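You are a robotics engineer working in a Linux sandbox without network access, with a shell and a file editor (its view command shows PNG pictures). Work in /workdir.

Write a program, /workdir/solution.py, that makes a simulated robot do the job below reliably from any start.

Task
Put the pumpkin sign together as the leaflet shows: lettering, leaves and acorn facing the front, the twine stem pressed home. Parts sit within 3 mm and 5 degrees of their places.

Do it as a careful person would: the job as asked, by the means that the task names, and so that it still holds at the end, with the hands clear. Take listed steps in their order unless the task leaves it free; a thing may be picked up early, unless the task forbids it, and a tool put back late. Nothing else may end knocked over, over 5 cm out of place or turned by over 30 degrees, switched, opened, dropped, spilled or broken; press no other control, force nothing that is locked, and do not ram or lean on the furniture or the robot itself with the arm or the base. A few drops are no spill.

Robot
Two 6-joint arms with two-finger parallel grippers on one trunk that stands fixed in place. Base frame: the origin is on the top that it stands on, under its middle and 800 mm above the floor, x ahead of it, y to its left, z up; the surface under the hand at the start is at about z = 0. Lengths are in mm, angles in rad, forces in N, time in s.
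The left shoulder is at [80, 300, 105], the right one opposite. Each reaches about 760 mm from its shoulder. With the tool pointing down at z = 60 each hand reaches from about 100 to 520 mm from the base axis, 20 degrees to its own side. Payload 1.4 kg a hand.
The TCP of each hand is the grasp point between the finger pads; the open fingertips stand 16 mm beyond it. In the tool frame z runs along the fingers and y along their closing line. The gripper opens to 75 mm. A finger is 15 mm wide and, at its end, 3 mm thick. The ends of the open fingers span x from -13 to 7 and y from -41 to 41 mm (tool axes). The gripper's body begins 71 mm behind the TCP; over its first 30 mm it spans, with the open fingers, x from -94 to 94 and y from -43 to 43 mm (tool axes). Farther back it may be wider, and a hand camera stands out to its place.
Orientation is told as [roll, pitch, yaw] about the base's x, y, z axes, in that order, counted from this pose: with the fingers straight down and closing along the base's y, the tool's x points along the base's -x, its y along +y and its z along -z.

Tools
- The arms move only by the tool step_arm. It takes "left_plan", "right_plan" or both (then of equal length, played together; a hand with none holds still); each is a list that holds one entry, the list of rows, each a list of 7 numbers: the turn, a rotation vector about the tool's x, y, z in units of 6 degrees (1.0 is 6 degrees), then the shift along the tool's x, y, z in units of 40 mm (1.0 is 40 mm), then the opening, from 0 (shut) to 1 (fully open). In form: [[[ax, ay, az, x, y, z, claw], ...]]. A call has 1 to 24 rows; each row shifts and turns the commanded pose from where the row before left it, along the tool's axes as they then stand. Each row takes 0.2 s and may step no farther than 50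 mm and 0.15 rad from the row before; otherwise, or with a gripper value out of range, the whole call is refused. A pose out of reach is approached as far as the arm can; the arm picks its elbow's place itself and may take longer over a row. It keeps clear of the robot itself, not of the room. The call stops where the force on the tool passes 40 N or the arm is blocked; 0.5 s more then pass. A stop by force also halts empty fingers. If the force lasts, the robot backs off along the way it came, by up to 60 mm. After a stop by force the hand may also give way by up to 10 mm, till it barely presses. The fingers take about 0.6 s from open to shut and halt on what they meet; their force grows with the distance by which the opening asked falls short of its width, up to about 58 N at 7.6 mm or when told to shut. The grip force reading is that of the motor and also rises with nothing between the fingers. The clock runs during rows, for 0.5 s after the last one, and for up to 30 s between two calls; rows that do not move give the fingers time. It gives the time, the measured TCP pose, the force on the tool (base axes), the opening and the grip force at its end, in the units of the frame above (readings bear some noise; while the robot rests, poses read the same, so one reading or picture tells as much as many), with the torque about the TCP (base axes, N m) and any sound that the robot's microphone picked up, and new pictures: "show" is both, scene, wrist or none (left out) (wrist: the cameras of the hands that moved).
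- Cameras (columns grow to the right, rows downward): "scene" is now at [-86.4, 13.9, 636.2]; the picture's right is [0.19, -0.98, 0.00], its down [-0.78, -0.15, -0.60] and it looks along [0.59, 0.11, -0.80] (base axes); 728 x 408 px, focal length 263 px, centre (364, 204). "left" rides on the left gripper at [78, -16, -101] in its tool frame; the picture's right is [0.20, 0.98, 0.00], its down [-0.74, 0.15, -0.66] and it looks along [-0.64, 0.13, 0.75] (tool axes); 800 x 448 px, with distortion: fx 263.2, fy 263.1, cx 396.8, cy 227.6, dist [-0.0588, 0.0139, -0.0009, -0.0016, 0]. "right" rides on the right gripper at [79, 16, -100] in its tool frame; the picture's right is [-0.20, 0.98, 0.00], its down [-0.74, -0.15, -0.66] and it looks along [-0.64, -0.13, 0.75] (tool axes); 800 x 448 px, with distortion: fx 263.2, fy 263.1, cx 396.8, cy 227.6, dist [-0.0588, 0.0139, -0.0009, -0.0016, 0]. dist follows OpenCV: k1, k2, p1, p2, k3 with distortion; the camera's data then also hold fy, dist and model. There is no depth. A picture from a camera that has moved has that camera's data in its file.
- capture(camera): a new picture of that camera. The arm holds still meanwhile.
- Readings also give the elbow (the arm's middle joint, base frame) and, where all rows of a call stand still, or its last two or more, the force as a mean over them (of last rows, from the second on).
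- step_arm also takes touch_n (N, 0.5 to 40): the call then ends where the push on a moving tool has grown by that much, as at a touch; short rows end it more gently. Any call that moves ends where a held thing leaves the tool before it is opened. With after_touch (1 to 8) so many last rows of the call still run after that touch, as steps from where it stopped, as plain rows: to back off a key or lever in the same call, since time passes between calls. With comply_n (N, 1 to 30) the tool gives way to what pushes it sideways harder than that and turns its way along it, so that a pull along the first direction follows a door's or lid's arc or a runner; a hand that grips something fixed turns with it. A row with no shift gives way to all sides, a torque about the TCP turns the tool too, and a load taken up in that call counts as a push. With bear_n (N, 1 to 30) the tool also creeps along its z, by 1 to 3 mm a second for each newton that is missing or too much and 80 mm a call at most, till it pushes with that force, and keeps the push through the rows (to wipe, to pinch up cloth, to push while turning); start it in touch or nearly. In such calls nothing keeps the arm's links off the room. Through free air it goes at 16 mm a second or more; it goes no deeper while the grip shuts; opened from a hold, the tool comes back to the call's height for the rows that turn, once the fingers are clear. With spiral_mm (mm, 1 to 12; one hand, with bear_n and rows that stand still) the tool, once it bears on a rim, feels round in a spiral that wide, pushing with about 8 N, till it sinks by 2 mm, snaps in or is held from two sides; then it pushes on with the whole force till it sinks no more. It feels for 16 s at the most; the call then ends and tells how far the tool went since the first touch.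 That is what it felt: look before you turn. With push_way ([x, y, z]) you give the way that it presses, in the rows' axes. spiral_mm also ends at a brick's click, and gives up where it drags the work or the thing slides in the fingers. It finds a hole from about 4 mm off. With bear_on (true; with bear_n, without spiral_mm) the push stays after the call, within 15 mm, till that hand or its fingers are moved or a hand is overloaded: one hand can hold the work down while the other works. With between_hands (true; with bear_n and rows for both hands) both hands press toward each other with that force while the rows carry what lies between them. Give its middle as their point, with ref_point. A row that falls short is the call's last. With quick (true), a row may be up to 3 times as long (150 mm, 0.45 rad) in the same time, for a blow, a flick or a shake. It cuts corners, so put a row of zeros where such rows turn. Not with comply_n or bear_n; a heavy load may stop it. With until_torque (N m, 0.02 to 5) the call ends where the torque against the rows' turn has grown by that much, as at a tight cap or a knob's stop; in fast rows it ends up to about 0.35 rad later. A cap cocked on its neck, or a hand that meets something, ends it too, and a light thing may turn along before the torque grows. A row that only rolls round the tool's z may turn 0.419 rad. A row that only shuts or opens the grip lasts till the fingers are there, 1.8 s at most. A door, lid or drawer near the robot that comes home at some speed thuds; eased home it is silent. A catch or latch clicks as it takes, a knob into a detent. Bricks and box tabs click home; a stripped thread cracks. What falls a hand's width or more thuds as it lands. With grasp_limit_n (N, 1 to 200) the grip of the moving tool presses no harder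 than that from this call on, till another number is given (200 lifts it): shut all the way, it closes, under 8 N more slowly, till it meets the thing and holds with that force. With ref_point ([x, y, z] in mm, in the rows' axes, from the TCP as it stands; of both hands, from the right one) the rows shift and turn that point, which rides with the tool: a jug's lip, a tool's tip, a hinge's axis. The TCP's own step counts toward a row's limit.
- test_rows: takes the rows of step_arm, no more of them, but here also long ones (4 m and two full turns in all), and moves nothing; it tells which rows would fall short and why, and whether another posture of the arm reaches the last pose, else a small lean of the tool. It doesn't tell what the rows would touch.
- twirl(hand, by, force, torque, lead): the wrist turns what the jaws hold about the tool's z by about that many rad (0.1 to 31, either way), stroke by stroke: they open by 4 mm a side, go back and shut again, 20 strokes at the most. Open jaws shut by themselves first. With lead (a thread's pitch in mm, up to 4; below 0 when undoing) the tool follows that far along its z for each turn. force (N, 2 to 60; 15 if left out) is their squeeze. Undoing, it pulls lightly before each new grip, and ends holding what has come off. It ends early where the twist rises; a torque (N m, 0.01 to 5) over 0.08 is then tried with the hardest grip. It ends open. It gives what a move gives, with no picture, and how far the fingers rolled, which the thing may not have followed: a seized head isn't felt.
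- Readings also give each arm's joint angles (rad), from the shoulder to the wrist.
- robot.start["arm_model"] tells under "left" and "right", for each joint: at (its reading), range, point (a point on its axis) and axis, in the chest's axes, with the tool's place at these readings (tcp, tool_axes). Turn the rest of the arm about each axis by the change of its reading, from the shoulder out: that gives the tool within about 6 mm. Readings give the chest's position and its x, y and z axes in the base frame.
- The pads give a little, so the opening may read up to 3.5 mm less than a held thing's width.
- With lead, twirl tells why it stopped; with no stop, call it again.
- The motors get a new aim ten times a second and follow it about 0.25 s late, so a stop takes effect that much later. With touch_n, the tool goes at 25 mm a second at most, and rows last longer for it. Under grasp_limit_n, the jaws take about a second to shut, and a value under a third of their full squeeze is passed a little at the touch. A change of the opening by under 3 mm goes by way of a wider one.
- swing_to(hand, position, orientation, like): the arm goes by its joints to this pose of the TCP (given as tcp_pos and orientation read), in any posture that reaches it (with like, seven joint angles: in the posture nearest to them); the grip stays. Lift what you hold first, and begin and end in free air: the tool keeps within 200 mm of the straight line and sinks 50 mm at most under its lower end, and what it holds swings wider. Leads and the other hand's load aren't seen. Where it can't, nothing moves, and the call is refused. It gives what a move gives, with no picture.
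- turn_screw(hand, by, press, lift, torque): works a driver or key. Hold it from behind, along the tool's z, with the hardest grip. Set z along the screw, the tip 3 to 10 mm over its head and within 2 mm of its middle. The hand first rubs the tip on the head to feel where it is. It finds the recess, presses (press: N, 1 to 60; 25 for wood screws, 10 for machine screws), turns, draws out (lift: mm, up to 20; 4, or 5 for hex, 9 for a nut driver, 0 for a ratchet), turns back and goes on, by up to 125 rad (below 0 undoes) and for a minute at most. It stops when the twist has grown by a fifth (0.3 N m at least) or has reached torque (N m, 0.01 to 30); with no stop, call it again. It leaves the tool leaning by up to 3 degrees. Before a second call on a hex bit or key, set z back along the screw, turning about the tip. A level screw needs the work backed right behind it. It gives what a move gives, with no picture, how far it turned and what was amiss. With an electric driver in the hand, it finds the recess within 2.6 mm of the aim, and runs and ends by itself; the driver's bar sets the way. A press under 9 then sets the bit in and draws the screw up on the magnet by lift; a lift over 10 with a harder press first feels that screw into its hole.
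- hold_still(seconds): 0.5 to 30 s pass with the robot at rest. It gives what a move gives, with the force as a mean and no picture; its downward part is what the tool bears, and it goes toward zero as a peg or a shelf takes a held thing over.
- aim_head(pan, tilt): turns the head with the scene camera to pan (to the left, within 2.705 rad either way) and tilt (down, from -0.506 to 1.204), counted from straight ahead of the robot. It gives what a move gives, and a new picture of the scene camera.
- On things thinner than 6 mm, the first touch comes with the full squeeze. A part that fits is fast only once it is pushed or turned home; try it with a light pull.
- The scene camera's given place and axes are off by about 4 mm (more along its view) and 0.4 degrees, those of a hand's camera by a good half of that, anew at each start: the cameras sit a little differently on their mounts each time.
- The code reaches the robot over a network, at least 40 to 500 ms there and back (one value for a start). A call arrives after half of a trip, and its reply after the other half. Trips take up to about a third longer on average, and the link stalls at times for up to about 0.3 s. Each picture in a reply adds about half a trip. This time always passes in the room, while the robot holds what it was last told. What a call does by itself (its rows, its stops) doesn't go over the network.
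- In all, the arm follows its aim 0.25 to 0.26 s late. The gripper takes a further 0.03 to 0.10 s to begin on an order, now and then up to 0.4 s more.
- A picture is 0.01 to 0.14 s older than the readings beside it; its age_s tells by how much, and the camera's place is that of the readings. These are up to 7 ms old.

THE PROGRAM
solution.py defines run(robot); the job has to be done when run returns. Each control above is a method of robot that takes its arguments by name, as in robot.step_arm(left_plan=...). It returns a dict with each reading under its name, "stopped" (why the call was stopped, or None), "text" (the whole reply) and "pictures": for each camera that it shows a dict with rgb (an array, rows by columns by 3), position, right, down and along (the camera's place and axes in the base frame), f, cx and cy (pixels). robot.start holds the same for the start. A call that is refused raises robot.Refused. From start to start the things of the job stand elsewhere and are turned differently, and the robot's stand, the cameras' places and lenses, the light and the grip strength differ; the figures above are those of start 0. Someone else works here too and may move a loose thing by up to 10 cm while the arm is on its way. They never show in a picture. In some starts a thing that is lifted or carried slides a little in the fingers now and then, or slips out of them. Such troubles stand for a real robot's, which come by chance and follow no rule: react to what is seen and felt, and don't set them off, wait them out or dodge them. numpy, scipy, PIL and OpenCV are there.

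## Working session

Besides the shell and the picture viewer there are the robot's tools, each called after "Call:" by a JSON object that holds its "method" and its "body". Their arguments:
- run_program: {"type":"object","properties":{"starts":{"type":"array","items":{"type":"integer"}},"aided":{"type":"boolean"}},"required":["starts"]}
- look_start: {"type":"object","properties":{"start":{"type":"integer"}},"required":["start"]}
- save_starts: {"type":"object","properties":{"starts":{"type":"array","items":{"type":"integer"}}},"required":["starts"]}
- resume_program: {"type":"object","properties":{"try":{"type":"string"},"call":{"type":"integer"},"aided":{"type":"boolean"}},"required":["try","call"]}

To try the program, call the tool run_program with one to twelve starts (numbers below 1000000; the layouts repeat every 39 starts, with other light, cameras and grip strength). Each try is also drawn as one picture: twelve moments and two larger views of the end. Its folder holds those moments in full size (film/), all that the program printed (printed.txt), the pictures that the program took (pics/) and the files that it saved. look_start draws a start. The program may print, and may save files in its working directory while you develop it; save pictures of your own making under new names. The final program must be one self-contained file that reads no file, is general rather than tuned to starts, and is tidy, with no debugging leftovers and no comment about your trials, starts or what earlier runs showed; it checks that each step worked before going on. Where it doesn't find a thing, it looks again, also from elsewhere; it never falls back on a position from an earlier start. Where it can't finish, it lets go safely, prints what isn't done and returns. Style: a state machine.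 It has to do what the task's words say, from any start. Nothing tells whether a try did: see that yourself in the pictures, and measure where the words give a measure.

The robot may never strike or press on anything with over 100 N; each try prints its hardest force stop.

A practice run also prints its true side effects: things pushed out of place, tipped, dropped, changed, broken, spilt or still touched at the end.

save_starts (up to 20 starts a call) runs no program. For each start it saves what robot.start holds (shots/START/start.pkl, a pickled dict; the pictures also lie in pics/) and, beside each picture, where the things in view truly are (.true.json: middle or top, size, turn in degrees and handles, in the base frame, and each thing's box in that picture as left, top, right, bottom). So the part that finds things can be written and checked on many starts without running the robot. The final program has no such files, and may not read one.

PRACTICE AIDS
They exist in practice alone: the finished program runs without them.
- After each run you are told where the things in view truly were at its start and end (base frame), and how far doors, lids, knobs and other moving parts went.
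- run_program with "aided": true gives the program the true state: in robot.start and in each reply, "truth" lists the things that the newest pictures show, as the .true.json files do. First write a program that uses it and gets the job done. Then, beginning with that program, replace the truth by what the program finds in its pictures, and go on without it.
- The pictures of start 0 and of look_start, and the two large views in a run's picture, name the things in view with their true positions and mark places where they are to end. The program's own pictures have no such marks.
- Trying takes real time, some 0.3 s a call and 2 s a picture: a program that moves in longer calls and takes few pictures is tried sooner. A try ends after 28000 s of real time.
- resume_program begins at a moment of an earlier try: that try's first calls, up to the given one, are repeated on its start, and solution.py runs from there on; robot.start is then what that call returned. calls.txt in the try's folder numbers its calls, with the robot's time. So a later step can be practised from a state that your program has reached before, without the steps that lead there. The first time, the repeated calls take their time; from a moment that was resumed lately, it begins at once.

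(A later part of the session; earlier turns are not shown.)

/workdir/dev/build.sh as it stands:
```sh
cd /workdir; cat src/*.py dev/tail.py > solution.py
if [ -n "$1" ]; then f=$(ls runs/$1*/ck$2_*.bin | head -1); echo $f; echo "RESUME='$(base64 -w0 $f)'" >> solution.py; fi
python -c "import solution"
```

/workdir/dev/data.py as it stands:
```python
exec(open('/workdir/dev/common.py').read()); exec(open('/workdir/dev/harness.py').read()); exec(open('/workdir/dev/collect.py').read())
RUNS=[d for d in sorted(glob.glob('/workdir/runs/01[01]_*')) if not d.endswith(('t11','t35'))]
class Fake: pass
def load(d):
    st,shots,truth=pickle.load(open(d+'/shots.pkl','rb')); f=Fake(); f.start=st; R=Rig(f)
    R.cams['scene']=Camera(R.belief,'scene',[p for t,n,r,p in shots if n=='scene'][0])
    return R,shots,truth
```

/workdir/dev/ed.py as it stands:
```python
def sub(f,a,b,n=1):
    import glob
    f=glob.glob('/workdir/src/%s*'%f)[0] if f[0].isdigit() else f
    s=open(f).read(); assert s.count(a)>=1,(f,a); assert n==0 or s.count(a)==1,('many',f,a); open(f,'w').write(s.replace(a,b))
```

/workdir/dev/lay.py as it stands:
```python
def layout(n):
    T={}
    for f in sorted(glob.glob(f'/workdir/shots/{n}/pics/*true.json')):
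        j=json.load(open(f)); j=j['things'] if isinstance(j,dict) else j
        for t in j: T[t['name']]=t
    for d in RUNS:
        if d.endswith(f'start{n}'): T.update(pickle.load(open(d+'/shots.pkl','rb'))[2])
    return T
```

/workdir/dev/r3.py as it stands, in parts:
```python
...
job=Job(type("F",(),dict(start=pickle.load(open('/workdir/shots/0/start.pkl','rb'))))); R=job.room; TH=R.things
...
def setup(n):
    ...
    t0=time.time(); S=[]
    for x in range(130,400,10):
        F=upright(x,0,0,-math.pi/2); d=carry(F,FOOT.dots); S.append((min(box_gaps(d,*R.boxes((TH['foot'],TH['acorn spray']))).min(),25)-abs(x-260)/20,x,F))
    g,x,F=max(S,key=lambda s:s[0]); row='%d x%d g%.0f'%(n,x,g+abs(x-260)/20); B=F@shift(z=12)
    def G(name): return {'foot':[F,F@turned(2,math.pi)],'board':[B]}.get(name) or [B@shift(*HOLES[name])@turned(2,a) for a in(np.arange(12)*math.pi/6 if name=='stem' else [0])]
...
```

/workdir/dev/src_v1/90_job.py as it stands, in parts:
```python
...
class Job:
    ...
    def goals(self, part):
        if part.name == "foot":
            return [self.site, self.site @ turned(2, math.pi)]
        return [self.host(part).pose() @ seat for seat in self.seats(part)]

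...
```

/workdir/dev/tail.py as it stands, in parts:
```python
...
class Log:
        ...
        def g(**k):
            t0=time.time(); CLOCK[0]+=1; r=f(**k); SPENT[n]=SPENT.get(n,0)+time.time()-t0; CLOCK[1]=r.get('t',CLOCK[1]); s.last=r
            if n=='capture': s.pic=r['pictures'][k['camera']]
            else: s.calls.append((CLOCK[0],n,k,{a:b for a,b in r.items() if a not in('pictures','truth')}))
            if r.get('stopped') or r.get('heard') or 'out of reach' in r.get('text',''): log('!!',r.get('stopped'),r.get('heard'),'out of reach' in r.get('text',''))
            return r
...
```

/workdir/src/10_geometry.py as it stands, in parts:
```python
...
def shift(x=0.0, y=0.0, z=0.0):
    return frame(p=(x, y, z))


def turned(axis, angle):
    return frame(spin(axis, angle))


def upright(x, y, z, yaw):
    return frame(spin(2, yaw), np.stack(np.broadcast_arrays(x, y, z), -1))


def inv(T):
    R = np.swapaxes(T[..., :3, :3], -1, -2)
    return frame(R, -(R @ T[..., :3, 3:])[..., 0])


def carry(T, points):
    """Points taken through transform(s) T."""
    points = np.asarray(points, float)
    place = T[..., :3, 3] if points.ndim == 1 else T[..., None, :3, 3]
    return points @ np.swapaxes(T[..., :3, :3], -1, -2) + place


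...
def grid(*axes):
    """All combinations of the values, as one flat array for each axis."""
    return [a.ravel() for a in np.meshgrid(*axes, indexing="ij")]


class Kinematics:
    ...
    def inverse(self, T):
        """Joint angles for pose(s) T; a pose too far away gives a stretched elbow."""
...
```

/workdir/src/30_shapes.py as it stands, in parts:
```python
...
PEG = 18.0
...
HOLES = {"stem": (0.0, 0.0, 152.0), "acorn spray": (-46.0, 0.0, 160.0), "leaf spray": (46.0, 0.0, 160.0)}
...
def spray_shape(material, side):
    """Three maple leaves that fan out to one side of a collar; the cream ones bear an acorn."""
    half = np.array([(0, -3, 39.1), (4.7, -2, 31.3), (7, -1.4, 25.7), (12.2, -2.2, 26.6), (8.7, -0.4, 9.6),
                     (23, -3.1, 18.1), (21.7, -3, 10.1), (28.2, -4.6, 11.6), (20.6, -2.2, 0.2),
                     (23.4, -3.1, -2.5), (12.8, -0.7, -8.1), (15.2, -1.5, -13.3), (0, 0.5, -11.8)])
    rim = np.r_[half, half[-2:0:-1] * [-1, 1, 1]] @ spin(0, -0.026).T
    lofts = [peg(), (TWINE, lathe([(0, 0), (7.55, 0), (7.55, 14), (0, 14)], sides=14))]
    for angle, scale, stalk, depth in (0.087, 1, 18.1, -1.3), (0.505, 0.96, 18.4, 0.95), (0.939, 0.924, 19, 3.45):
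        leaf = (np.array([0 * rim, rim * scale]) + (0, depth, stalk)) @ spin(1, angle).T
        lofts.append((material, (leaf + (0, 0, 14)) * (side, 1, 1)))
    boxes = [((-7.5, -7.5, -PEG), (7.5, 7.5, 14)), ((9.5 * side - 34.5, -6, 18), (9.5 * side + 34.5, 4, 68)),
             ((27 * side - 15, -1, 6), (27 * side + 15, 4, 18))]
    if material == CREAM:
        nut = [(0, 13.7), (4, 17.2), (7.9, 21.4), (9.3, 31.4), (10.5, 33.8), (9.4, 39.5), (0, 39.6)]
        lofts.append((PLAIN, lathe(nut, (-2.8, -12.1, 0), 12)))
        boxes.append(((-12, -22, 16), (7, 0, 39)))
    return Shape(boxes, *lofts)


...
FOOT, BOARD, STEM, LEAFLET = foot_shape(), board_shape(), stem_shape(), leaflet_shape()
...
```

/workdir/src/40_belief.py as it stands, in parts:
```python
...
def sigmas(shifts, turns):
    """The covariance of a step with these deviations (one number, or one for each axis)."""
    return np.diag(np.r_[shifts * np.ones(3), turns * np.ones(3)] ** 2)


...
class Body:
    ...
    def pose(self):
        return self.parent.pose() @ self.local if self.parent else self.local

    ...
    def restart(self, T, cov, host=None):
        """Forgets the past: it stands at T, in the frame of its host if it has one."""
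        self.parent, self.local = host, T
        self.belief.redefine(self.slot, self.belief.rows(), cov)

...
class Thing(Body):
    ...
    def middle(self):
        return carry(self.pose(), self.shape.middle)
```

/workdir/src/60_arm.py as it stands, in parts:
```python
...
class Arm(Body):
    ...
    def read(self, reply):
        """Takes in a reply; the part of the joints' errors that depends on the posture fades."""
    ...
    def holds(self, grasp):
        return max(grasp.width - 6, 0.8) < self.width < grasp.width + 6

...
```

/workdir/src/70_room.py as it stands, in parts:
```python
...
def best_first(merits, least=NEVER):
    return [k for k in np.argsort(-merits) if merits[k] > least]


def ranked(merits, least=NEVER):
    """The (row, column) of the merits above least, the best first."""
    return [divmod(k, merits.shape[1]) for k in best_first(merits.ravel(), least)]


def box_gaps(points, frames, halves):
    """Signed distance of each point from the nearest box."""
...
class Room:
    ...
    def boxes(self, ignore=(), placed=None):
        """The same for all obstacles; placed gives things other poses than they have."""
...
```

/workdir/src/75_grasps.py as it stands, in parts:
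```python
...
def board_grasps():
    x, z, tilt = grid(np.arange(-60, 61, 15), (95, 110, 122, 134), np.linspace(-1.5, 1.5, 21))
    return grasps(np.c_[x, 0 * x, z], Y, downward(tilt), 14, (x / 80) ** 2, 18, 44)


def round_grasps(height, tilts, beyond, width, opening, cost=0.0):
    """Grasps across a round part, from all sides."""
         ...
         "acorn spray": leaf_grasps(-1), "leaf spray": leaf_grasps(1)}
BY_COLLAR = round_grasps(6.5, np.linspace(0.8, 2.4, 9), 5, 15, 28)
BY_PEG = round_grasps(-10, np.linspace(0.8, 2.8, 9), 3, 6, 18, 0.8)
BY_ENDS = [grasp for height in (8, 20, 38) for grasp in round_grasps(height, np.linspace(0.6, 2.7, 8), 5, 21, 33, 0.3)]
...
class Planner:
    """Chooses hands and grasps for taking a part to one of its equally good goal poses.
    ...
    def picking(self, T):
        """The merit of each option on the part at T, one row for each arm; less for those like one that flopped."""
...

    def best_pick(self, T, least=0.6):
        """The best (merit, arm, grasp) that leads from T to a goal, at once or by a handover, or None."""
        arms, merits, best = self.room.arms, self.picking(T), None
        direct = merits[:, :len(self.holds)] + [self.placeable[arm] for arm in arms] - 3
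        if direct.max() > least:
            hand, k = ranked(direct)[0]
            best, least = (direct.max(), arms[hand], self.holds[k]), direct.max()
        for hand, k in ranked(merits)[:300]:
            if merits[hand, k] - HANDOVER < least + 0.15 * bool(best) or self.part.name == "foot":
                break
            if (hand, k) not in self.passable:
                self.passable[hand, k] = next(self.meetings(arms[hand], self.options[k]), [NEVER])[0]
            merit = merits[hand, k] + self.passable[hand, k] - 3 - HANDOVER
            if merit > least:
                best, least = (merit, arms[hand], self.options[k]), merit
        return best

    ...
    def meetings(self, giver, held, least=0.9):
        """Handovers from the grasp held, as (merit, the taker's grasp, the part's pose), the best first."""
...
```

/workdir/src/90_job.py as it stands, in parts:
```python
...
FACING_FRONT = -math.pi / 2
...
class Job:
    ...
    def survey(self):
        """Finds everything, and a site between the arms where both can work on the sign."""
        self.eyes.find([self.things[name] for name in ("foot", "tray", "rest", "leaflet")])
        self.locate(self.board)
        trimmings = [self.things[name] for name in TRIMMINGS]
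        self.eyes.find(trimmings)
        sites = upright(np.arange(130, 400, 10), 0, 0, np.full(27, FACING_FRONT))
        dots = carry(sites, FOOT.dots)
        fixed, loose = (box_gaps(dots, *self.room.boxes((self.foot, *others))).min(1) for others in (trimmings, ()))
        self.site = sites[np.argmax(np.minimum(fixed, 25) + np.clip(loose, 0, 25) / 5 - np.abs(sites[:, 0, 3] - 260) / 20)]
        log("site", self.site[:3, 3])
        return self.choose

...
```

View /workdir/v/a.jpg

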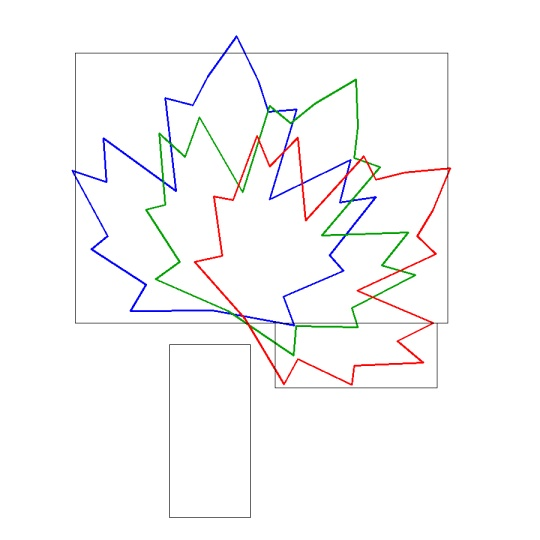

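```bash
cd /workdir && grep -h "take" runs/016*/log.txt | cut -c1-120; cat > /tmp/e1.py <<'E'
exec(open('/workdir/dev/ed.py').read())
sub('30','''    boxes = [((-7.5, -7.5, -PEG), (7.5, 7.5, 14)), ((9.5 * side - 34.5, -6, 18), (9.5 * side + 34.5, 4, 68)),
             ((27 * side - 15, -1, 6), (27 * side + 15, 4, 18))]
''','''    boxes = [((-2.7, -2.7, -PEG), (2.7, 2.7, 0)), ((-6.8, -6.8, 0), (6.8, 6.8, 14)),
             ((9.5 * side - 34.5, -6, 18), (9.5 * side + 34.5, 4, 68)), ((26 * side - 13, 0, 8), (26 * side + 13, 3, 18))]
''')
sub('75','''BY_COLLAR = round_grasps(6.5, np.linspace(0.8, 2.4, 9), 5, 15, 28)
''','''BY_COLLAR = [grasp for height in (6.5, 2.5, -0.5) for grasp in
             round_grasps(height, np.linspace(0.8, 2.4, 9), 5, 15, 27, 0.4 - 0.06 * height)]
''')
E
python /tmp/e1.py; sh dev/build.sh; (python dev/r3.py $(seq 0 2 38) > /tmp/r3a.txt 2>&1 &) ; timeout 570 python dev/r3.py $(seq 1 2 37) > /tmp/r3b.txt 2>&1; sleep 25; cat /tmp/r3a.txt /tmp/r3b.txt | sort -n | sed 's/ | le.*//; s/([-0-9 ]* [-0-9]*)//g'
```

```text
  56 143 take right foot width 29.2 29.5 miss [-0.09  0.06 -0.23  0.   -0.    0.  ]
  98 212 take right board width 17.7 18 miss [ 0.1   0.34  1.15 -0.    0.    0.  ]
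 298 450 take right stem width 18.7 20 miss [ 0.53 -0.39 -0.23  0.    0.    0.  ]
 403 569 take right acorn spray width 13.3 15 miss [ 0.74  0.19 -2.69 -0.    0.   -0.  ]
 431 620 take left acorn spray width 6.1 5 miss [-0.34 -0.61  0.62 -0.   -0.    0.  ]
 522 746 take right leaf spray width 5.4 5 miss [ 0.25  0.9   0.2  -0.   -0.    0.  ]
 550 788 take right leaf spray width 5.1 5 miss [-0.47  0.22 -0.04  0.   -0.01 -0.  ]
 619 913 take right leaf spray width 3.7 5 miss [ 0.06 -0.1   0.34  0.    0.   -0.  ]
  61 160 take left foot width 29.4 29.5 miss [ 0.69 -0.43 -0.81  0.    0.    0.  ]
 102 227 take right board width 17.7 18 miss [ 1.08  0.69  1.4  -0.    0.   -0.  ]
 188 354 take left stem width 19.0 20 miss [ 2.83 -1.5   1.    0.    0.   -0.  ]
 263 455 take right acorn spray width 3.1 5 miss [-0.92  0.44 -0.53  0.    0.   -0.  ]
 295 508 take left acorn spray width 6.5 5 miss [ 0.49 -0.73 -0.21  0.    0.    0.  ]
  60 146 take right acorn spray width 4.3 5 miss [-0.54  0.91 -0.83 -0.   -0.    0.  ]
  97 206 take left foot width 29.4 29.5 miss [ 0.33  1.12 -0.28  0.    0.   -0.  ]
 141 273 take right board width 17.7 18 miss [-0.63 -0.3  -0.22 -0.    0.    0.  ]
 243 399 take right stem width 20.8 21 miss [-0.72  0.9  -0.13 -0.    0.   -0.  ]
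 270 435 take left stem width 18.3 20 miss [-0.18  0.53 -0.13 -0.   -0.01 -0.  ]
 347 533 take right acorn spray width 13.3 15 miss [ 0.34 -0.48 -0.76 -0.    0.    0.  ]
 378 586 take left acorn spray width 4.7 5 miss [ 0.69  0.83 -0.03 -0.    0.   -0.01]
 475 713 take right leaf spray width 5.3 5 miss [ 0.41 -0.05 -0.41 -0.   -0.   -0.  ]
 511 767 take left leaf spray width 3.4 5 miss [ 5.16  1.36 -1.55 -0.    0.02  0.  ]
  93 192 take right acorn spray width 13.2 15 miss [ 0.74  0.27 -2.94 -0.01  0.01  0.01]
 131 257 take left foot width 29.4 29.5 miss [ 0.8  -0.18 -0.1  -0.   -0.    0.  ]
 175 325 take right board width 17.8 18 miss [ 5.11 -0.18  3.12 -0.    0.01  0.01]
 255 433 take left stem width 18.5 20 miss [ 0.64  0.88 -0.2   0.    0.   -0.  ]
 335 537 take right acorn spray width 13.2 15 miss [ 2.3  -1.52 -1.27  0.01  0.02 -0.01]
 364 593 take left acorn spray width 5.3 5 miss [ 0.16 -0.22  1.03  0.    0.   -0.  ]
 455 714 take right leaf spray width 5.0 5 miss [-0.24 -0.49  0.25 -0.   -0.    0.  ]
 486 756 take right leaf spray width 6.9 5 miss [0.02 1.1  0.13 0.   0.   0.01]
0 x180 g25 | fo r3.0 | bo l3.0 | st r2.9 | ac (1.5) D- r1.5>
1 x180 g25 | fo l3.0 | bo r2.8 | st r3.0 | ac r1.6>
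2 x210 g25 | early ac Dl | fo r3.0 | bo r2.7 | st r1.7> | ac (1.3) Dl l1.7>
3 x140 g25 | fo r3.0 | bo r2.8 | st r2.6 | ac (1.3) D- r1.3>
4 x260 g25 | early ac Dr | fo l2.9 | bo r2.2 | st r2.9 | ac (1.5) D- r1.5>
5 x170 g25 | early ac Dr | fo r3.0 | bo r2.7 | st r2.6 | ac r1.9
6 x140 g25 | early st D- | fo r3.0 | bo r3.0 | st (0.0) D- NONE | ac r2.0>
7 x210 g25 | early ac Dr | fo r3.0 | bo r3.0 | st r3.0 | ac (1.5) Dr l2.2
8 x230 g25 | early ac Dr | fo l3.0 | bo r2.5 | st l1.7 | ac (1.4) Dr l2.0
9 x130 g22 | fo r3.0 | bo r3.0 | st r2.7 | ac (1.5) Dr l2.6
10 x150 g25 | fo l3.0 | bo l1.7 | st r2.9 | ac l2.5
11 x200 g25 | early ac Dr | fo l3.0 | bo r2.6 | st r2.9 | ac r2.2
12 x180 g25 | fo l3.0 | bo r2.5 | st r2.9 | ac r1.8>
13 x170 g25 | fo l3.0 | bo l3.0 | st r2.6 | ac (1.2) D- r1.2>
14 x190 g25 | early ac Dr | fo r3.0 | bo l3.0 | st r2.9 | ac r2.1
15 x260 g25 | early ac Dr | early st D- | fo l3.0 | bo r2.4 | st (0.0) D- NONE | ac (1.4) D- r1.4>
16 x190 g25 | early ac Dr | fo r3.0 | bo l3.0 | st r3.0 | ac (1.4) Dr l2.2
17 x190 g25 | fo r3.0 | bo r3.0 | st r3.0 | ac (1.5) Dr l2.2
18 x260 g25 | fo l3.0 | bo r2.3 | st r2.9 | ac (1.4) D- r1.4>
19 x130 g25 | early ac Dr | fo l2.7 | bo NONE | st l3.0 | ac (1.5) Dr l2.3
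20 x130 g25 | early ac Dr | fo l3.0 | bo l0.7 | st l3.0 | ac l2.7
21 x180 g25 | early ac Dl | fo l3.0 | bo l0.6> | st l2.6 | ac l2.6
22 x160 g25 | early ac Dl | early st Dl | fo l3.0 | bo l0.6 | st l2.7 | ac l1.7>
23 x130 g15 | fo r3.0 | bo r3.0 | st r2.8 | ac l1.9
24 x370 g12 | fo r2.8 | bo r3.0 | st r2.2 | ac l2.4
25 x190 g25 | early ac Dr | early st D- | fo r3.0 | bo r3.0 | st (0.0) D- NONE | ac (1.1) Dr l2.2
26 x260 g25 | early ac Dr | fo l3.0 | bo r2.2 | st r1.9> | ac r1.6
27 x170 g25 | early ac Dr | fo l3.0 | bo l0.9 | st l3.0 | ac l1.9
28 x330 g0 | early ac Dr | fo NONE | bo r3.0 | st r3.0 | ac (1.4) Dr l2.2
29 x130 g21 | fo l3.0 | bo l2.3 | st r2.2 | ac (1.5) Dr r1.8>
30 x140 g25 | early ac Dr | fo l3.0 | bo l2.2 | st l1.7> | ac (1.5) D- r1.5>
31 x210 g25 | early ac Dr | fo r3.0 | bo l2.3 | st r2.9 | ac l2.0
32 x220 g25 | early ac Dr | fo l3.0 | bo l2.7 | st (1.4) Dr l2.7 | ac (0.6) Dr r1.4>
33 x160 g25 | early ac Dr | fo l3.0 | bo l3.0 | st r2.9 | ac l2.2
35 x170 g25 | fo l3.0 | bo l2.2 | st r2.9 | ac (1.4) Dr l2.8
37 x190 g25 | early ac Dl | fo l3.0 | bo r1.0 | st l2.2 | ac l2.9
```

```bash
cd /workdir && cat > dev/r5.py <<'E'
exec(open('/workdir/dev/r3.py').read().split("if __name__")[0])
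for n,x in ((19,130),(20,130),(21,180),(22,160),(27,170),(37,190)):
    P=setup(n); F=upright(x,0,0,-math.pi/2); TH['foot'].restart(F,sigmas(1,.01)); t=TH['board']; TH['acorn spray'].known=False; PL=Planner(R,t,[F@shift(z=12)]); M=PL.picking(t.pose())
    print(n,'pick',M.max(1).round(2),(M>1.5).sum(1),'place',[(v.max().round(2),(v>2).sum()) for v in PL.placeable.values()])
    for k in best_first(M[0])[:4]: g=PL.holds[k]; print('   ',M[0,k].round(2),g.pose[:3,3].round(),g.pose[:3,2].round(2),g.pose[:3,0].round(1),job.arms[0].kinematics.inverse(t.pose()@g.pose).round(2),job.arms[0].kinematics.inverse(PL.goals[0]@g.pose).round(2))
    for a in job.arms:
        v=PL.placeable[a]-[g.cost for g in PL.holds]
        for k in best_first(v)[:2]: g=PL.holds[k]; print('  place',a.name,v[k].round(2),g.pose[:3,3].round(),g.pose[:3,2].round(2),g.pose[:3,0].round(1),a.kinematics.inverse(PL.goals[0]@g.pose).round(2))
E
python dev/r5.py
```

```text
19 pick [2.99 1.23] [184   0] place [(np.float64(3.0), np.int64(118)), (np.float64(3.0), np.int64(118))]
    2.99 [  1.   0. 136.] [-0.68  0.   -0.73] [ 0.7  0.  -0.7] [ 0.24 -0.23  2.02  1.1  -0.72 -1.2 ] [-1.39  0.7   0.92  2.26 -0.12 -3.01]
    2.97 [  0.   0. 136.] [-0.56  0.   -0.83] [ 0.8  0.  -0.6] [ 0.34 -0.2   1.96  1.14 -0.55 -1.13] [-1.38  0.55  1.1   2.09 -0.11 -2.98]
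    2.96 [-15.   0. 136.] [-0.56  0.   -0.83] [ 0.8  0.  -0.6] [ 0.4  -0.19  1.95  1.1  -0.54 -1.06] [-1.37  0.48  1.21  2.05 -0.11 -2.97]
    2.95 [ -0.   0. 124.] [-0.43  0.   -0.9 ] [ 0.9  0.  -0.4] [ 0.43 -0.15  1.94  1.14 -0.4  -1.06] [-1.36  0.39  1.33  1.86 -0.09 -2.95]
  place left 3.0 [  0.   0. 124.] [ 0.3   0.   -0.96] [-1.   0.  -0.3] [-1.34  0.03  1.74  1.08  0.07  0.22]
  place left 3.0 [  0.   0. 136.] [ 0.43  0.   -0.9 ] [-0.9  0.  -0.4] [-1.31 -0.1   1.85  0.96  0.11  0.23]
  place right 3.0 [  1.   0. 136.] [-0.68  0.   -0.73] [ 0.7  0.  -0.7] [ 1.26 -0.36  2.16  0.62 -0.21 -0.23]
  place right 3.0 [  0.   0. 136.] [-0.56  0.   -0.83] [ 0.8  0.  -0.6] [ 1.29 -0.23  2.    0.79 -0.16 -0.23]
20 pick [2.76 -inf] [164   0] place [(np.float64(3.0), np.int64(118)), (np.float64(3.0), np.int64(118))]
    2.76 [-15.   0. 124.] [-0.43  0.   -0.9 ] [ 0.9  0.  -0.4] [ 0.59  0.04  1.75  1.19 -0.42 -1.21] [-1.35  0.33  1.41  1.84 -0.09 -2.95]
    2.71 [-15.   0. 136.] [-0.56  0.   -0.83] [ 0.8  0.  -0.6] [ 0.51  0.01  1.76  1.2  -0.58 -1.27] [-1.37  0.48  1.21  2.05 -0.11 -2.97]
    2.7 [ -0.   0. 124.] [-0.43  0.   -0.9 ] [ 0.9  0.  -0.4] [ 0.54  0.03  1.76  1.21 -0.43 -1.26] [-1.36  0.39  1.33  1.86 -0.09 -2.95]
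    2.65 [-15.   0. 124.] [-0.3   0.   -0.96] [ 1.   0.  -0.3] [ 0.67  0.09  1.69  1.24 -0.27 -1.14] [-1.34  0.19  1.56  1.68 -0.07 -2.92]
  place left 3.0 [  0.   0. 124.] [ 0.3   0.   -0.96] [-1.   0.  -0.3] [-1.34  0.03  1.74  1.08  0.07  0.22]
  place left 3.0 [  0.   0. 136.] [ 0.43  0.   -0.9 ] [-0.9  0.  -0.4] [-1.31 -0.1   1.85  0.96  0.11  0.23]
  place right 3.0 [  1.   0. 136.] [-0.68  0.   -0.73] [ 0.7  0.  -0.7] [ 1.26 -0.36  2.16  0.62 -0.21 -0.23]
  place right 3.0 [  0.   0. 136.] [-0.56  0.   -0.83] [ 0.8  0.  -0.6] [ 1.29 -0.23  2.    0.79 -0.16 -0.23]
21 pick [  3. -inf] [194   0] place [(np.float64(3.0), np.int64(139)), (np.float64(3.0), np.int64(139))]
    3.0 [  1.   0. 136.] [-0.68  0.   -0.73] [ 0.7  0.  -0.7] [ 0.32 -0.09  1.9   1.1  -0.72 -1.24] [-1.27  0.78  0.79  2.3  -0.21 -2.92]
    2.97 [  0.   0. 136.] [-0.56  0.   -0.83] [ 0.8  0.  -0.6] [ 0.4  -0.06  1.83  1.15 -0.56 -1.17] [-1.25  0.61  1.    2.11 -0.18 -2.87]
    2.96 [-15.   0. 136.] [-0.56  0.   -0.83] [ 0.8  0.  -0.6] [ 0.45 -0.05  1.82  1.11 -0.55 -1.11] [-1.23  0.53  1.12  2.06 -0.19 -2.86]
    2.95 [ -0.   0. 124.] [-0.43  0.   -0.9 ] [ 0.9  0.  -0.4] [ 0.49 -0.02  1.81  1.15 -0.41 -1.11] [-1.22  0.45  1.25  1.87 -0.15 -2.83]
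  place left 3.0 [  0.   0. 136.] [ 0.43  0.   -0.9 ] [-0.9  0.  -0.4] [-1.15 -0.03  1.78  0.98  0.18  0.38]
  place left 3.0 [ -0.   0. 136.] [ 0.56  0.   -0.83] [-0.8  0.  -0.6] [-1.11 -0.15  1.94  0.81  0.25  0.39]
  place right 3.0 [ -0.   0. 136.] [-0.3   0.   -0.96] [ 1.   0.  -0.3] [ 1.18  0.1   1.62  1.14 -0.11 -0.37]
  place right 3.0 [  0.   0. 136.] [-0.56  0.   -0.83] [ 0.8  0.  -0.6] [ 1.11 -0.15  1.94  0.81 -0.25 -0.39]
22 pick [2.87 -inf] [182   0] place [(np.float64(3.0), np.int64(128)), (np.float64(3.0), np.int64(128))]
    2.87 [-15.   0. 124.] [-0.43  0.   -0.9 ] [ 0.9  0.  -0.4] [ 0.51  0.02  1.77  1.17 -0.41 -1.15] [-1.27  0.36  1.37  1.84 -0.13 -2.87]
    2.86 [-15.   0. 136.] [-0.56  0.   -0.83] [ 0.8  0.  -0.6] [ 0.42 -0.02  1.79  1.16 -0.57 -1.21] [-1.29  0.51  1.16  2.06 -0.16 -2.91]
    2.81 [ -0.   0. 124.] [-0.43  0.   -0.9 ] [ 0.9  0.  -0.4] [ 0.46  0.01  1.79  1.19 -0.42 -1.2 ] [-1.28  0.42  1.29  1.87 -0.13 -2.88]
    2.75 [  0.   0. 136.] [-0.56  0.   -0.83] [ 0.8  0.  -0.6] [ 0.37 -0.02  1.8   1.2  -0.58 -1.27] [-1.3   0.58  1.05  2.1  -0.15 -2.91]
  place left 3.0 [  0.   0. 124.] [ 0.3   0.   -0.96] [-1.   0.  -0.3] [-1.24  0.07  1.7   1.09  0.1   0.32]
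  place left 3.0 [ -1.   0. 136.] [ 0.68  0.   -0.73] [-0.7  0.  -0.7] [-1.14 -0.31  2.12  0.63  0.29  0.32]
  place right 3.0 [ -0.   0. 136.] [-0.43  0.   -0.9 ] [ 0.9  0.  -0.4] [ 1.21 -0.06  1.81  0.97 -0.15 -0.33]
  place right 3.0 [ -0.   0. 136.] [-0.3   0.   -0.96] [ 1.   0.  -0.3] [ 1.24  0.07  1.65  1.14 -0.1  -0.32]
27 pick [2.59 0.43] [138   0] place [(np.float64(3.0), np.int64(139)), (np.float64(3.0), np.int64(139))]
    2.59 [-15.   0. 124.] [-0.43  0.   -0.9 ] [ 0.9  0.  -0.4] [ 0.46 -0.03  1.82  1.23 -0.44 -1.3 ] [-1.24  0.37  1.36  1.84 -0.14 -2.84]
    2.57 [-15.   0. 124.] [-0.3   0.   -0.96] [ 1.   0.  -0.3] [ 0.55  0.01  1.77  1.26 -0.28 -1.22] [-1.21  0.23  1.51  1.68 -0.1  -2.8 ]
    2.54 [ -0.   0. 124.] [-0.3   0.   -0.96] [ 1.   0.  -0.3] [ 0.49 -0.01  1.79  1.27 -0.29 -1.27] [-1.23  0.29  1.44  1.7  -0.1  -2.81]
    2.53 [-30.   0. 124.] [-0.3   0.   -0.96] [ 1.   0.  -0.3] [ 0.6   0.02  1.76  1.24 -0.28 -1.17] [-1.19  0.18  1.58  1.67 -0.11 -2.78]
  place left 3.0 [  0.   0. 136.] [ 0.3   0.   -0.96] [-1.   0.  -0.3] [-1.21  0.08  1.64  1.14  0.1   0.34]
  place left 3.0 [  0.   0. 136.] [ 0.43  0.   -0.9 ] [-0.9  0.  -0.4] [-1.18 -0.05  1.8   0.97  0.17  0.35]
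  place right 3.0 [ -0.   0. 136.] [-0.3   0.   -0.96] [ 1.   0.  -0.3] [ 1.21  0.08  1.64  1.14 -0.1  -0.34]
  place right 3.0 [ -0.   0. 136.] [-0.43  0.   -0.9 ] [ 0.9  0.  -0.4] [ 1.18 -0.05  1.8   0.97 -0.17 -0.36]
37 pick [3.   1.17] [201   0] place [(np.float64(3.0), np.int64(139)), (np.float64(3.0), np.int64(139))]
    3.0 [ -0.   0. 124.] [-0.3   0.   -0.96] [ 1.   0.  -0.3] [ 0.52 -0.02  1.8   1.16 -0.23 -0.84] [-1.17  0.32  1.4   1.7  -0.12 -2.76]
    3.0 [ -0.   0. 136.] [-0.43  0.   -0.9 ] [ 0.9  0.  -0.4] [ 0.44 -0.1   1.85  1.11 -0.36 -0.89] [-1.2   0.47  1.17  1.93 -0.16 -2.8 ]
    3.0 [  0.   0. 136.] [-0.56  0.   -0.83] [ 0.8  0.  -0.6] [ 0.36 -0.17  1.94  1.02 -0.5  -0.93] [-1.22  0.62  0.97  2.11 -0.19 -2.85]
    3.0 [  1.   0. 136.] [-0.68  0.   -0.73] [ 0.7  0.  -0.7] [ 0.28 -0.23  2.04  0.94 -0.65 -0.97] [-1.24  0.8   0.75  2.32 -0.22 -2.9 ]
  place left 3.0 [  0.   0. 136.] [ 0.43  0.   -0.9 ] [-0.9  0.  -0.4] [-1.12 -0.01  1.76  0.98  0.19  0.41]
  place left 3.0 [ -0.   0. 136.] [ 0.56  0.   -0.83] [-0.8  0.  -0.6] [-1.08 -0.13  1.92  0.82  0.27  0.42]
  place right 3.0 [ -0.   0. 136.] [-0.43  0.   -0.9 ] [ 0.9  0.  -0.4] [ 1.12 -0.01  1.76  0.98 -0.19 -0.41]
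  place right 3.0 [ -0.   0. 136.] [-0.3   0.   -0.96] [ 1.   0.  -0.3] [ 1.15  0.11  1.6   1.15 -0.12 -0.4 ]
```

```bash
cd /workdir && cat > dev/r6.py <<'E'
exec(open('/workdir/dev/r3.py').read().split("if __name__")[0])
def direct(PL,M): return (M[:,:len(PL.holds)]+[PL.placeable[a] for a in job.arms]-3).max()
ch=lambda v:'.' if v<.6 else '%d'%min(9,int(v*3.2))
for n in map(int,sys.argv[1:]):
    P=setup(n); TH['acorn spray'].known=False; TH['stem'].known=False; t0=time.time()
    M={k:Planner(R,TH[k],[TH[k].pose()]).picking(TH[k].pose()) for k in('foot','board','leaf spray')}
    print(n,'  x=130..390; foot board | leaf direct, placeable acorn l,r leaf l,r')
    for y in range(280,-101,-40):
        row='%4d '%y
        for x in range(130,400,40):
            F=upright(x,y,0,-math.pi/2); B=F@shift(z=12); g=box_gaps(carry(F,FOOT.dots),*R.boxes((TH['foot'],))).min(); sc={TH['foot']:F,TH['board']:B}
            if g<8: row+=' '*11; continue
            pl=lambda k:Planner(R,TH[k],[B@shift(*HOLES[k])],sc); A,L=pl('acorn spray'),pl('leaf spray'); c=np.array([g.cost for g in A.holds])
            row+=ch(direct(Planner(R,TH['foot'],[F,F@turned(2,math.pi)]),M['foot']))+ch(direct(Planner(R,TH['board'],[B],{TH['foot']:F}),M['board']))+'|'+ch(direct(L,M['leaf spray']))+' '+''.join(ch((p.placeable[a]-c).max()) for p in(A,L) for a in job.arms)+'  '
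        if row[5:].strip(): print(row)
    print('%.0fs'%(time.time()-t0))
E
python dev/r6.py 19 21 28 > /tmp/a.txt & python dev/r6.py 20 37 24 > /tmp/b.txt; wait; cat /tmp/a.txt /tmp/b.txt
```

```text
19   x=130..390; foot board | leaf direct, placeable acorn l,r leaf l,r
 280 43|8 ...8  72|8 ...8                                                         
 240 53|9 .5.9  83|9 .5.9                                                         
 200 63|9 .6.9  83|9 .6.9  82|9 .5.9  8.|9 .5.9  83|9 .4.9  83|8 ...8             
 160 83|9 .779  83|9 .779  82|9 .769  8.|9 .669  83|9 .659  83|9 .559             
 120 83|9 .789                                                                    
  80 83|9 .889                                                                    
  40 83|9 9889                                                                    
   0 8.|9 9889                                                                    
 -40 8.|9 9889                                                                    
 -80 8.|8 988.                                                                    
2s
21   x=130..390; foot board | leaf direct, placeable acorn l,r leaf l,r
 280 4.|8 ...8  7.|8 ...8                                                         
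 240 5.|9 .5.9  9.|9 .5.9  9.|8 .4.8  9.|8 ...8  92|8 ...8  92|7 ...7  91|7 ...7  
 200 6.|9 .6.9  9.|9 .6.9  9.|9 .5.9  9.|9 .5.9  9.|9 .4.9  9.|8 ...8  9.|8 ...8  
 160 8.|9 .779  9.|9 .779  9.|9 .769                                              
 120 9.|9 .789  9.|9 .779  9.|9 .779                                              
  80 9.|9 .889  9.|9 .889  9.|9 .889                                              
  40 9.|9 9889  9.|9 8889                                                         
   0 9.|9 9889  9.|9 9889                                                         
 -40 9.|9 9889  9.|8 9888                                                         
 -80 9.|8 988.  9.|8 988.                                                         
3s
28   x=130..390; foot board | leaf direct, placeable acorn l,r leaf l,r
 -40 99|. 9889                                                                    
 -80 99|. 988.  99|. 988.                                                         
1s
20   x=130..390; foot board | leaf direct, placeable acorn l,r leaf l,r
 280 ..|8 ...8  7.|8 ...8  9.|8 ...8                                   92|6 ...6  
 240 4.|9 .5.9  9.|9 .5.9  9.|8 .4.8  9.|8 ...8  9.|8 ...8  92|7 ...7  9.|7 ...7  
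 200 5.|9 .6.9  9.|9 .6.9  9.|9 .5.9  9.|9 .5.9  9.|9 .4.9  9.|8 ...8  9.|8 ...8  
 160 81|9 .779  92|9 .779  92|9 .769                                              
 120 92|9 .789                                                                    
  80 92|9 .889                                                                    
  40 92|9 9889                                                                    
   0 92|9 9889                                                                    
 -40 9.|9 9889                                                                    
 -80 9.|8 988.                                                                    
2s
37   x=130..390; foot board | leaf direct, placeable acorn l,r leaf l,r
 280 42|8 ...8  72|8 ...8                                                         
 240 52|9 .5.9  92|9 .5.9  92|8 .4.8  92|8 ...8                                   
 200 63|9 .6.9  93|9 .6.9  93|9 .5.9  92|9 .5.9  9.|9 .4.9  9.|8 ...8  91|8 ...8  
 160 83|9 .779  93|9 .779  93|9 .769                                              
 120 93|9 .789  93|9 .779  93|9 .779                                              
  80 93|9 .889  93|9 .889  93|9 .889                                              
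  40 92|9 9889  93|9 8889  93|9 8889                                              
   0 9.|9 9889  9.|9 9889  93|9 9889                                              
 -40 9.|9 9889  9.|8 9888  93|8 9888                                              
 -80 9.|8 988.  9.|8 988.  9.|8 988.                                              
3s
24   x=130..390; foot board | leaf direct, placeable acorn l,r leaf l,r
 160 89|. .779                                                                    
 120 99|. .789                                                                    
  80 99|. .889                                                                    
  40 99|. 9889                                                                    
   0 99|. 9889                                                         99|. 9779  
 -40 99|. 9889                                                         99|. 9777  
 -80 99|. 988.  99|. 988.  99|. 988.                                   99|. 976.  
1s
```

```bash
cd /workdir && cat > dev/r5.py <<'E'
exec(open('/workdir/dev/r3.py').read().split("if __name__")[0])
d=lambda g:'(%d %d t%.1f %s)'%(*(g.pose@shift(0,0,2))[[0,2],3],math.atan2(g.pose[0,2],-g.pose[2,2]),'+-'[int(g.pose[1,1]<0)])
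for n,x in ((19,130),(20,130),(21,180),(22,160),(27,170),(37,190),(36,130),(38,180),(10,150)):
    P=setup(n); F=upright(x,0,0,-math.pi/2); TH['foot'].restart(F,sigmas(1,.01)); t=TH['board']; TH['acorn spray'].known=False; PL=Planner(R,t,[F@shift(z=12)]); M=PL.picking(t.pose()); out=[]
    for k in best_first(M[0],0):
        g=PL.options[k]; m=next(PL.meetings(job.arms[0],g,0),None)
        if m: out.append((M[0,k]+m[0]-3,'%.1f+%.1f %s>%s'%(M[0,k],m[0],d(g),d(m[1]))))
    D=M[:,:len(PL.holds)]+[PL.placeable[a] for a in job.arms]-3; h,k=ranked(D)[0]
    print(n,len(out),'|'.join(s for _,s in sorted(out)[::-1][:3]),' direct',h,D.max().round(1),d(PL.holds[k]))
E
python dev/r5.py
```

```text
Traceback (most recent call last):
  File "/workdir/dev/r5.py", line 8, in <module>
    D=M[:,:len(PL.holds)]+[PL.placeable[a] for a in job.arms]-3; h,k=ranked(D)[0]
                                                                     ~~~~~~~~~^^^
IndexError: list index out of range
```

```bash
cd /workdir && sed -i 's/h,k=ranked(D)\[0\]/h,k=(ranked(D)+[(0,0)])[0]/' dev/r5.py && python dev/r5.py
```

```text
19 8 1.4+2.6 (60 94 t-1.2 +)>(-45 134 t-0.3 -)|1.4+1.8 (60 94 t-1.1 +)>(-60 122 t-0.2 -)|1.3+1.9 (60 109 t-1.1 +)>(-60 122 t-0.3 -)  direct 0 -inf (-59 94 t-1.5 +)
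20 0   direct 0 0.7 (30 110 t0.1 +)
21 30 2.4+2.0 (-60 122 t-0.3 -)>(59 122 t-1.4 -)|1.9+2.3 (-60 122 t-0.2 -)>(59 122 t-1.4 -)|2.2+2.0 (-60 134 t-0.3 -)>(59 122 t-1.4 -)  direct 0 -0.1 (60 110 t0.1 +)
22 28 2.3+1.4 (-60 122 t-0.3 -)>(59 134 t-1.5 -)|1.9+1.8 (-60 122 t-0.2 -)>(44 134 t-1.4 -)|2.2+1.5 (-45 122 t-0.2 -)>(59 134 t-1.5 -)  direct 0 0.6 (30 110 t0.1 +)
27 36 1.7+2.3 (-59 122 t0.0 +)>(44 134 t-1.4 -)|2.2+1.8 (-60 122 t-0.3 -)>(59 134 t-1.5 -)|2.2+1.8 (-45 122 t-0.2 -)>(59 134 t-1.5 -)  direct 0 0.9 (0 110 t0.1 +)
37 40 1.8+2.9 (60 94 t-1.4 +)>(-30 134 t-0.3 -)|2.1+2.6 (60 94 t-1.2 +)>(-45 134 t-0.3 -)|2.0+2.4 (-60 122 t-0.2 -)>(59 134 t-1.4 -)  direct 1 1.0 (59 122 t-1.4 -)
36 24 2.1+2.9 (60 94 t-1.4 +)>(-30 134 t-0.3 -)|2.1+2.7 (60 133 t-1.2 +)>(-45 122 t-0.3 -)|2.3+2.4 (60 133 t-1.1 +)>(-60 122 t-0.3 -)  direct 0 -inf (-59 94 t-1.5 +)
38 36 2.0+2.3 (-44 122 t0.0 +)>(59 122 t-1.4 -)|1.9+2.3 (-44 133 t-0.2 +)>(59 122 t-1.4 -)|1.8+2.3 (-60 122 t-0.2 -)>(59 122 t-1.4 -)  direct 0 1.7 (60 122 t0.3 +)
10 35 1.7+1.8 (-59 122 t0.0 +)>(59 134 t-0.9 -)|1.7+1.7 (-59 133 t-0.2 +)>(44 122 t-1.4 -)|1.9+1.5 (-46 122 t0.0 -)>(44 134 t-1.5 -)  direct 0 1.7 (60 122 t0.3 +)
```

```bash
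cd /workdir && cat > /tmp/l.py <<'E'
exec(open('/workdir/dev/r3.py').read().split("if __name__")[0])
for n in (6,15,25,2,32):
    P=setup(n); t=TH['stem']; T=t.pose(); print(n,layout(n)['twine stem'],'\n  leaflet',TH['leaflet'].pose()[:3,3].round(),'in tray frame',carry(inv(P['tray']),t.middle()).round(),T[:3,2].round(2))
    PL=Planner(R,t,[T]); print('  ',PL.picking(T).max(1))
    for k in('leaflet','tray','acorn spray'):
        TH[k].known=False; print('   without',k,PL.picking(T).max(1)); TH[k].known=True
E
python /tmp/l.py; python - <<'E'
import cv2,numpy as np
ims=[cv2.imread(f'/workdir/shots/{n}/pics/000_scene.png') for n in (6,15,25,2)]
cv2.imwrite('/workdir/v/a.jpg',np.vstack([np.hstack(ims[:2]),np.hstack(ims[2:])]))
E
```

```text
6 {'name': 'twine stem', 'centre': [391.0, -248.0, 10.0], 'size': [23.0, 23.0, 64.0], 'yaw': -42.0, 'tilt': 94, 'foot_top_z': [-6.0, 26.0]} 
  leaflet [ 424. -138.    3.] in tray frame [-118.  116.   11.] [-0.67 -0.74 -0.06]
   [-inf -inf]
   without leaflet [-inf -inf]
   without tray [-inf -inf]
   without acorn spray [0.971 2.665]
15 {'name': 'twine stem', 'centre': [497.0, -205.0, 10.0], 'size': [23.0, 23.0, 64.0], 'yaw': -95.0, 'tilt': 94, 'foot_top_z': [-8.0, 28.0], 'box': [400, 114, 408, 131]} 
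  leaflet [473.   3.   3.] in tray frame [-64. 159.  11.] [-0.99  0.09 -0.06]
   [-inf -inf]
   without leaflet [-0.023  2.665]
   without tray [-inf -inf]
   without acorn spray [-inf -inf]
25 {'name': 'twine stem', 'centre': [464.0, -331.0, 10.0], 'size': [23.0, 23.0, 64.0], 'yaw': -102.0, 'tilt': 94, 'foot_top_z': [-8.0, 28.0], 'box': [413, 151, 422, 166]} 
  leaflet [ 445. -146.    3.] in tray frame [-67. 151.  11.] [-0.98  0.21 -0.06]
   [-inf -inf]
   without leaflet [-inf 2.78]
   without tray [-inf -inf]
   without acorn spray [-inf -inf]
2 {'name': 'twine stem', 'centre': [443.0, -198.0, 10.0], 'size': [23.0, 23.0, 64.0], 'yaw': 88.0, 'tilt': 94, 'foot_top_z': [-6.0, 26.0], 'box': [394, 137, 405, 156]} 
  leaflet [444. -39.   3.] in tray frame [-71. 136.  11.] [ 1.   -0.03 -0.06]
   [1.025 2.52 ]
   without leaflet [1.215 2.64 ]
   without tray [1.038 2.52 ]
   without acorn spray [1.025 2.52 ]
32 {'name': 'twine stem', 'centre': [412.0, -139.0, 10.0], 'size': [23.0, 23.0, 64.0], 'yaw': -67.0, 'tilt': 94, 'foot_top_z': [-8.0, 28.0], 'box': [384, 187, 398, 202]} 
  leaflet [450.  -4.   3.] in tray frame [-47. 137.  11.] [-0.92 -0.39 -0.06]
   [1.585 2.665]
   without leaflet [1.725 2.78 ]
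   without tray [1.585 2.665]
   without acorn spray [1.585 2.665]
```

View /workdir/v/a.jpg

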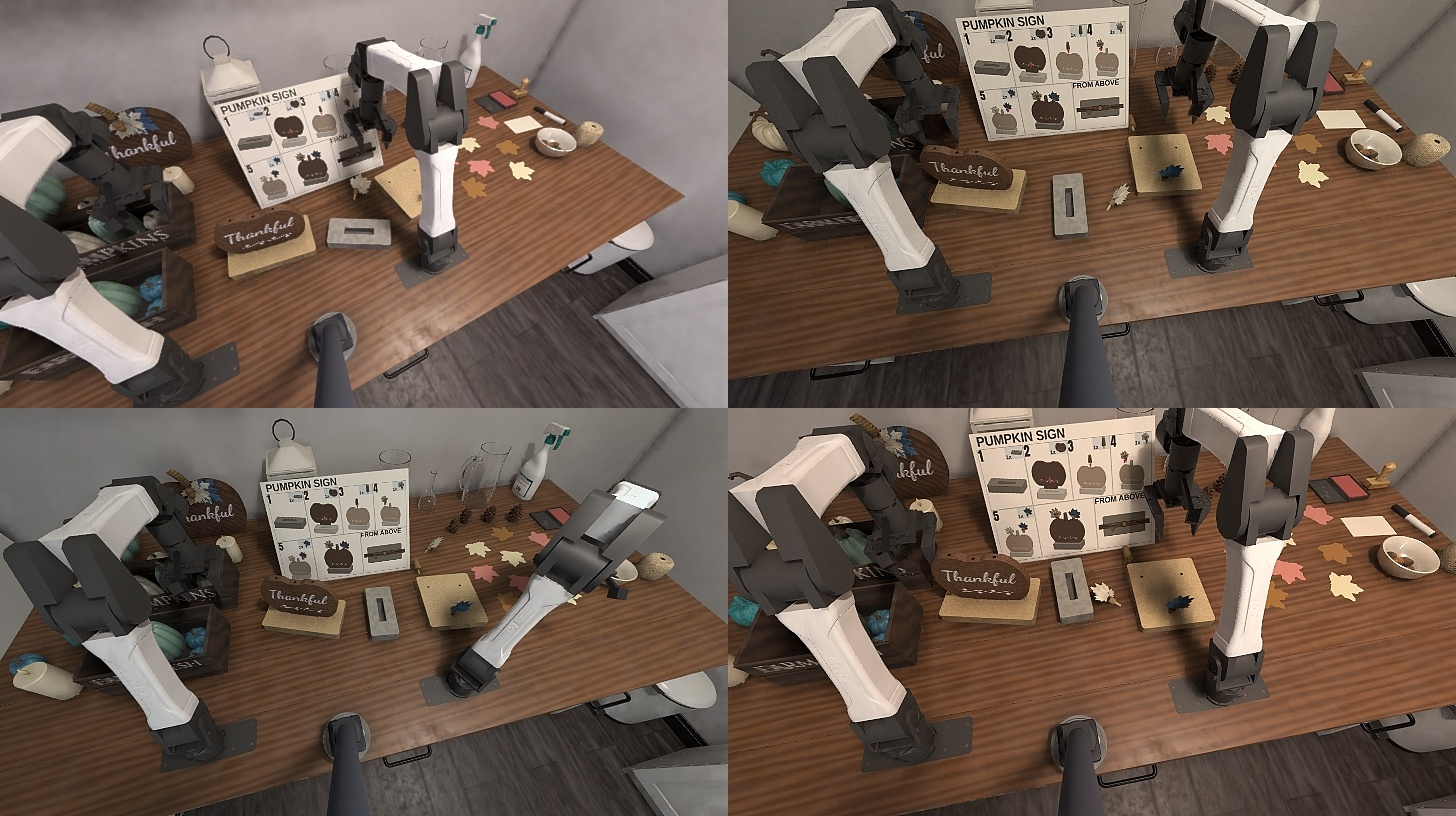

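```bash
cd /workdir && cat > /tmp/e1.py <<'E'
exec(open('/workdir/dev/ed.py').read())
sub('75',"14, (x / 80) ** 2, 18, 44)","14, (x / 100) ** 2, 18, 44)")
sub('75',"def best_pick(self, T, least=0.6):","def best_pick(self, T, least=0.0):")
sub('90','''        sites = upright(np.arange(130, 400, 10), 0, 0, np.full(27, FACING_FRONT))
''','''        x, y = grid(np.arange(130, 400, 10), np.arange(-50, 51, 10))
        sites = upright(x, y, 0, 0 * x + FACING_FRONT)
''')
sub('90',"np.abs(sites[:, 0, 3] - 260) / 20)]","np.abs(x - 240) / 20 - np.abs(y) / 8)]")
f='/workdir/dev/r3.py'
sub(f,"""    for x in range(130,400,10):
        F=upright(x,0,0,-math.pi/2); d=carry(F,FOOT.dots); S.append((min(box_gaps(d,*R.boxes((TH['foot'],TH['acorn spray']))).min(),25)-abs(x-260)/20,x,F))
    g,x,F=max(S,key=lambda s:s[0]); row='%d x%d g%.0f'%(n,x,g+abs(x-260)/20)""","""    for x,y in itertools.product(range(130,400,10),range(-50,51,10)):
        F=upright(x,y,0,-math.pi/2); d=carry(F,FOOT.dots); g=box_gaps(d,*R.boxes((TH['foot'],TH['acorn spray'],TH['stem']))).min(); S.append((min(g,25)-abs(x-240)/20-abs(y)/8,g,x,y,F))
    _,g,x,y,F=max(S,key=lambda s:s[0]); row='%d %d,%d g%.0f'%(n,x,y,g)""")
E
python /tmp/e1.py; sh dev/build.sh; (python dev/r3.py 19 20 21 22 27 36 37 38 10 > /tmp/r3a.txt 2>&1 &) ; timeout 570 python dev/r3.py 28 24 23 9 3 29 30 6 12 > /tmp/r3b.txt 2>&1; sleep 5; cat /tmp/r3a.txt /tmp/r3b.txt | sort -n | sed 's/([-0-9 ]* [-0-9]*)//g'
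```

```text
3 140,0 g30 | fo r3.0 | bo r2.8 | st r2.6 | ac (1.3) D- r1.3> | le r2.5 12s
6 140,0 g32 | early st D- | fo r3.0 | bo r3.0 | st (0.0) D- NONE | ac r2.0> | le (0.0) Dr r2.8 3s
9 130,0 g22 | fo r3.0 | bo r3.0 | st r2.7 | ac (1.5) Dr l2.6 | le (0.0) Dr r2.8 7s
10 150,0 g30 | fo l3.0 | bo l1.9 | st r2.9 | ac l2.5 | le r2.9 1s
12 230,10 g25 | fo l3.0 | bo r2.5 | st r2.9 | ac r1.8> | le r2.9 1s
19 130,0 g26 | early ac Dl | fo l2.7 | bo r0.7> | st l3.0 | ac l2.7 | le r2.9 5s
20 130,0 g27 | early ac Dr | fo l3.0 | bo l0.7 | st l3.0 | ac l2.9 | le r2.9 3s
21 180,0 g29 | early ac Dl | fo l3.0 | bo l1.0> | st l2.6 | ac l2.9 | le r2.9 5s
22 160,0 g29 | early ac Dl | early st Dl | fo l3.0 | bo l0.7 | st l2.7 | ac r1.7 | le r2.9 9s
23 130,0 g15 | fo r3.0 | bo r3.0 | st r2.8 | ac l1.9 | le (0.0) Dr r2.8 2s
24 370,-20 g18 | fo r3.0 | bo r3.0 | st r1.9> | ac l2.4 | le (0.0) Dr r2.7 3s
27 170,0 g32 | early ac Dr | fo l3.0 | bo l0.9 | st l3.0 | ac l2.5 | le r2.9 7s
28 130,-50 g26 | early ac Dr | fo r3.0 | bo r3.0 | st r2.9 | ac l2.2 | le (0.0) Dr r2.5 7s
29 130,10 g24 | fo l3.0 | bo l2.3 | st r2.2 | ac (1.5) Dr r2.0> | le r2.7 4s
30 140,0 g26 | early ac Dr | fo l3.0 | bo l2.2 | st l1.7> | ac (1.5) D- r1.5> | le r2.9 19s
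36 130,0 g30 | early ac Dr | fo l3.0 | bo l1.5> | st l3.0 | ac l2.7 | le r2.9 3s
37 190,0 g33 | early ac Dl | fo l3.0 | bo l1.3> | st l2.5 | ac l2.9 | le r2.9 4s
38 180,0 g26 | early ac Dl | fo l3.0 | bo l1.9 | st l3.0 | ac l2.9 | le r2.9 2s
```

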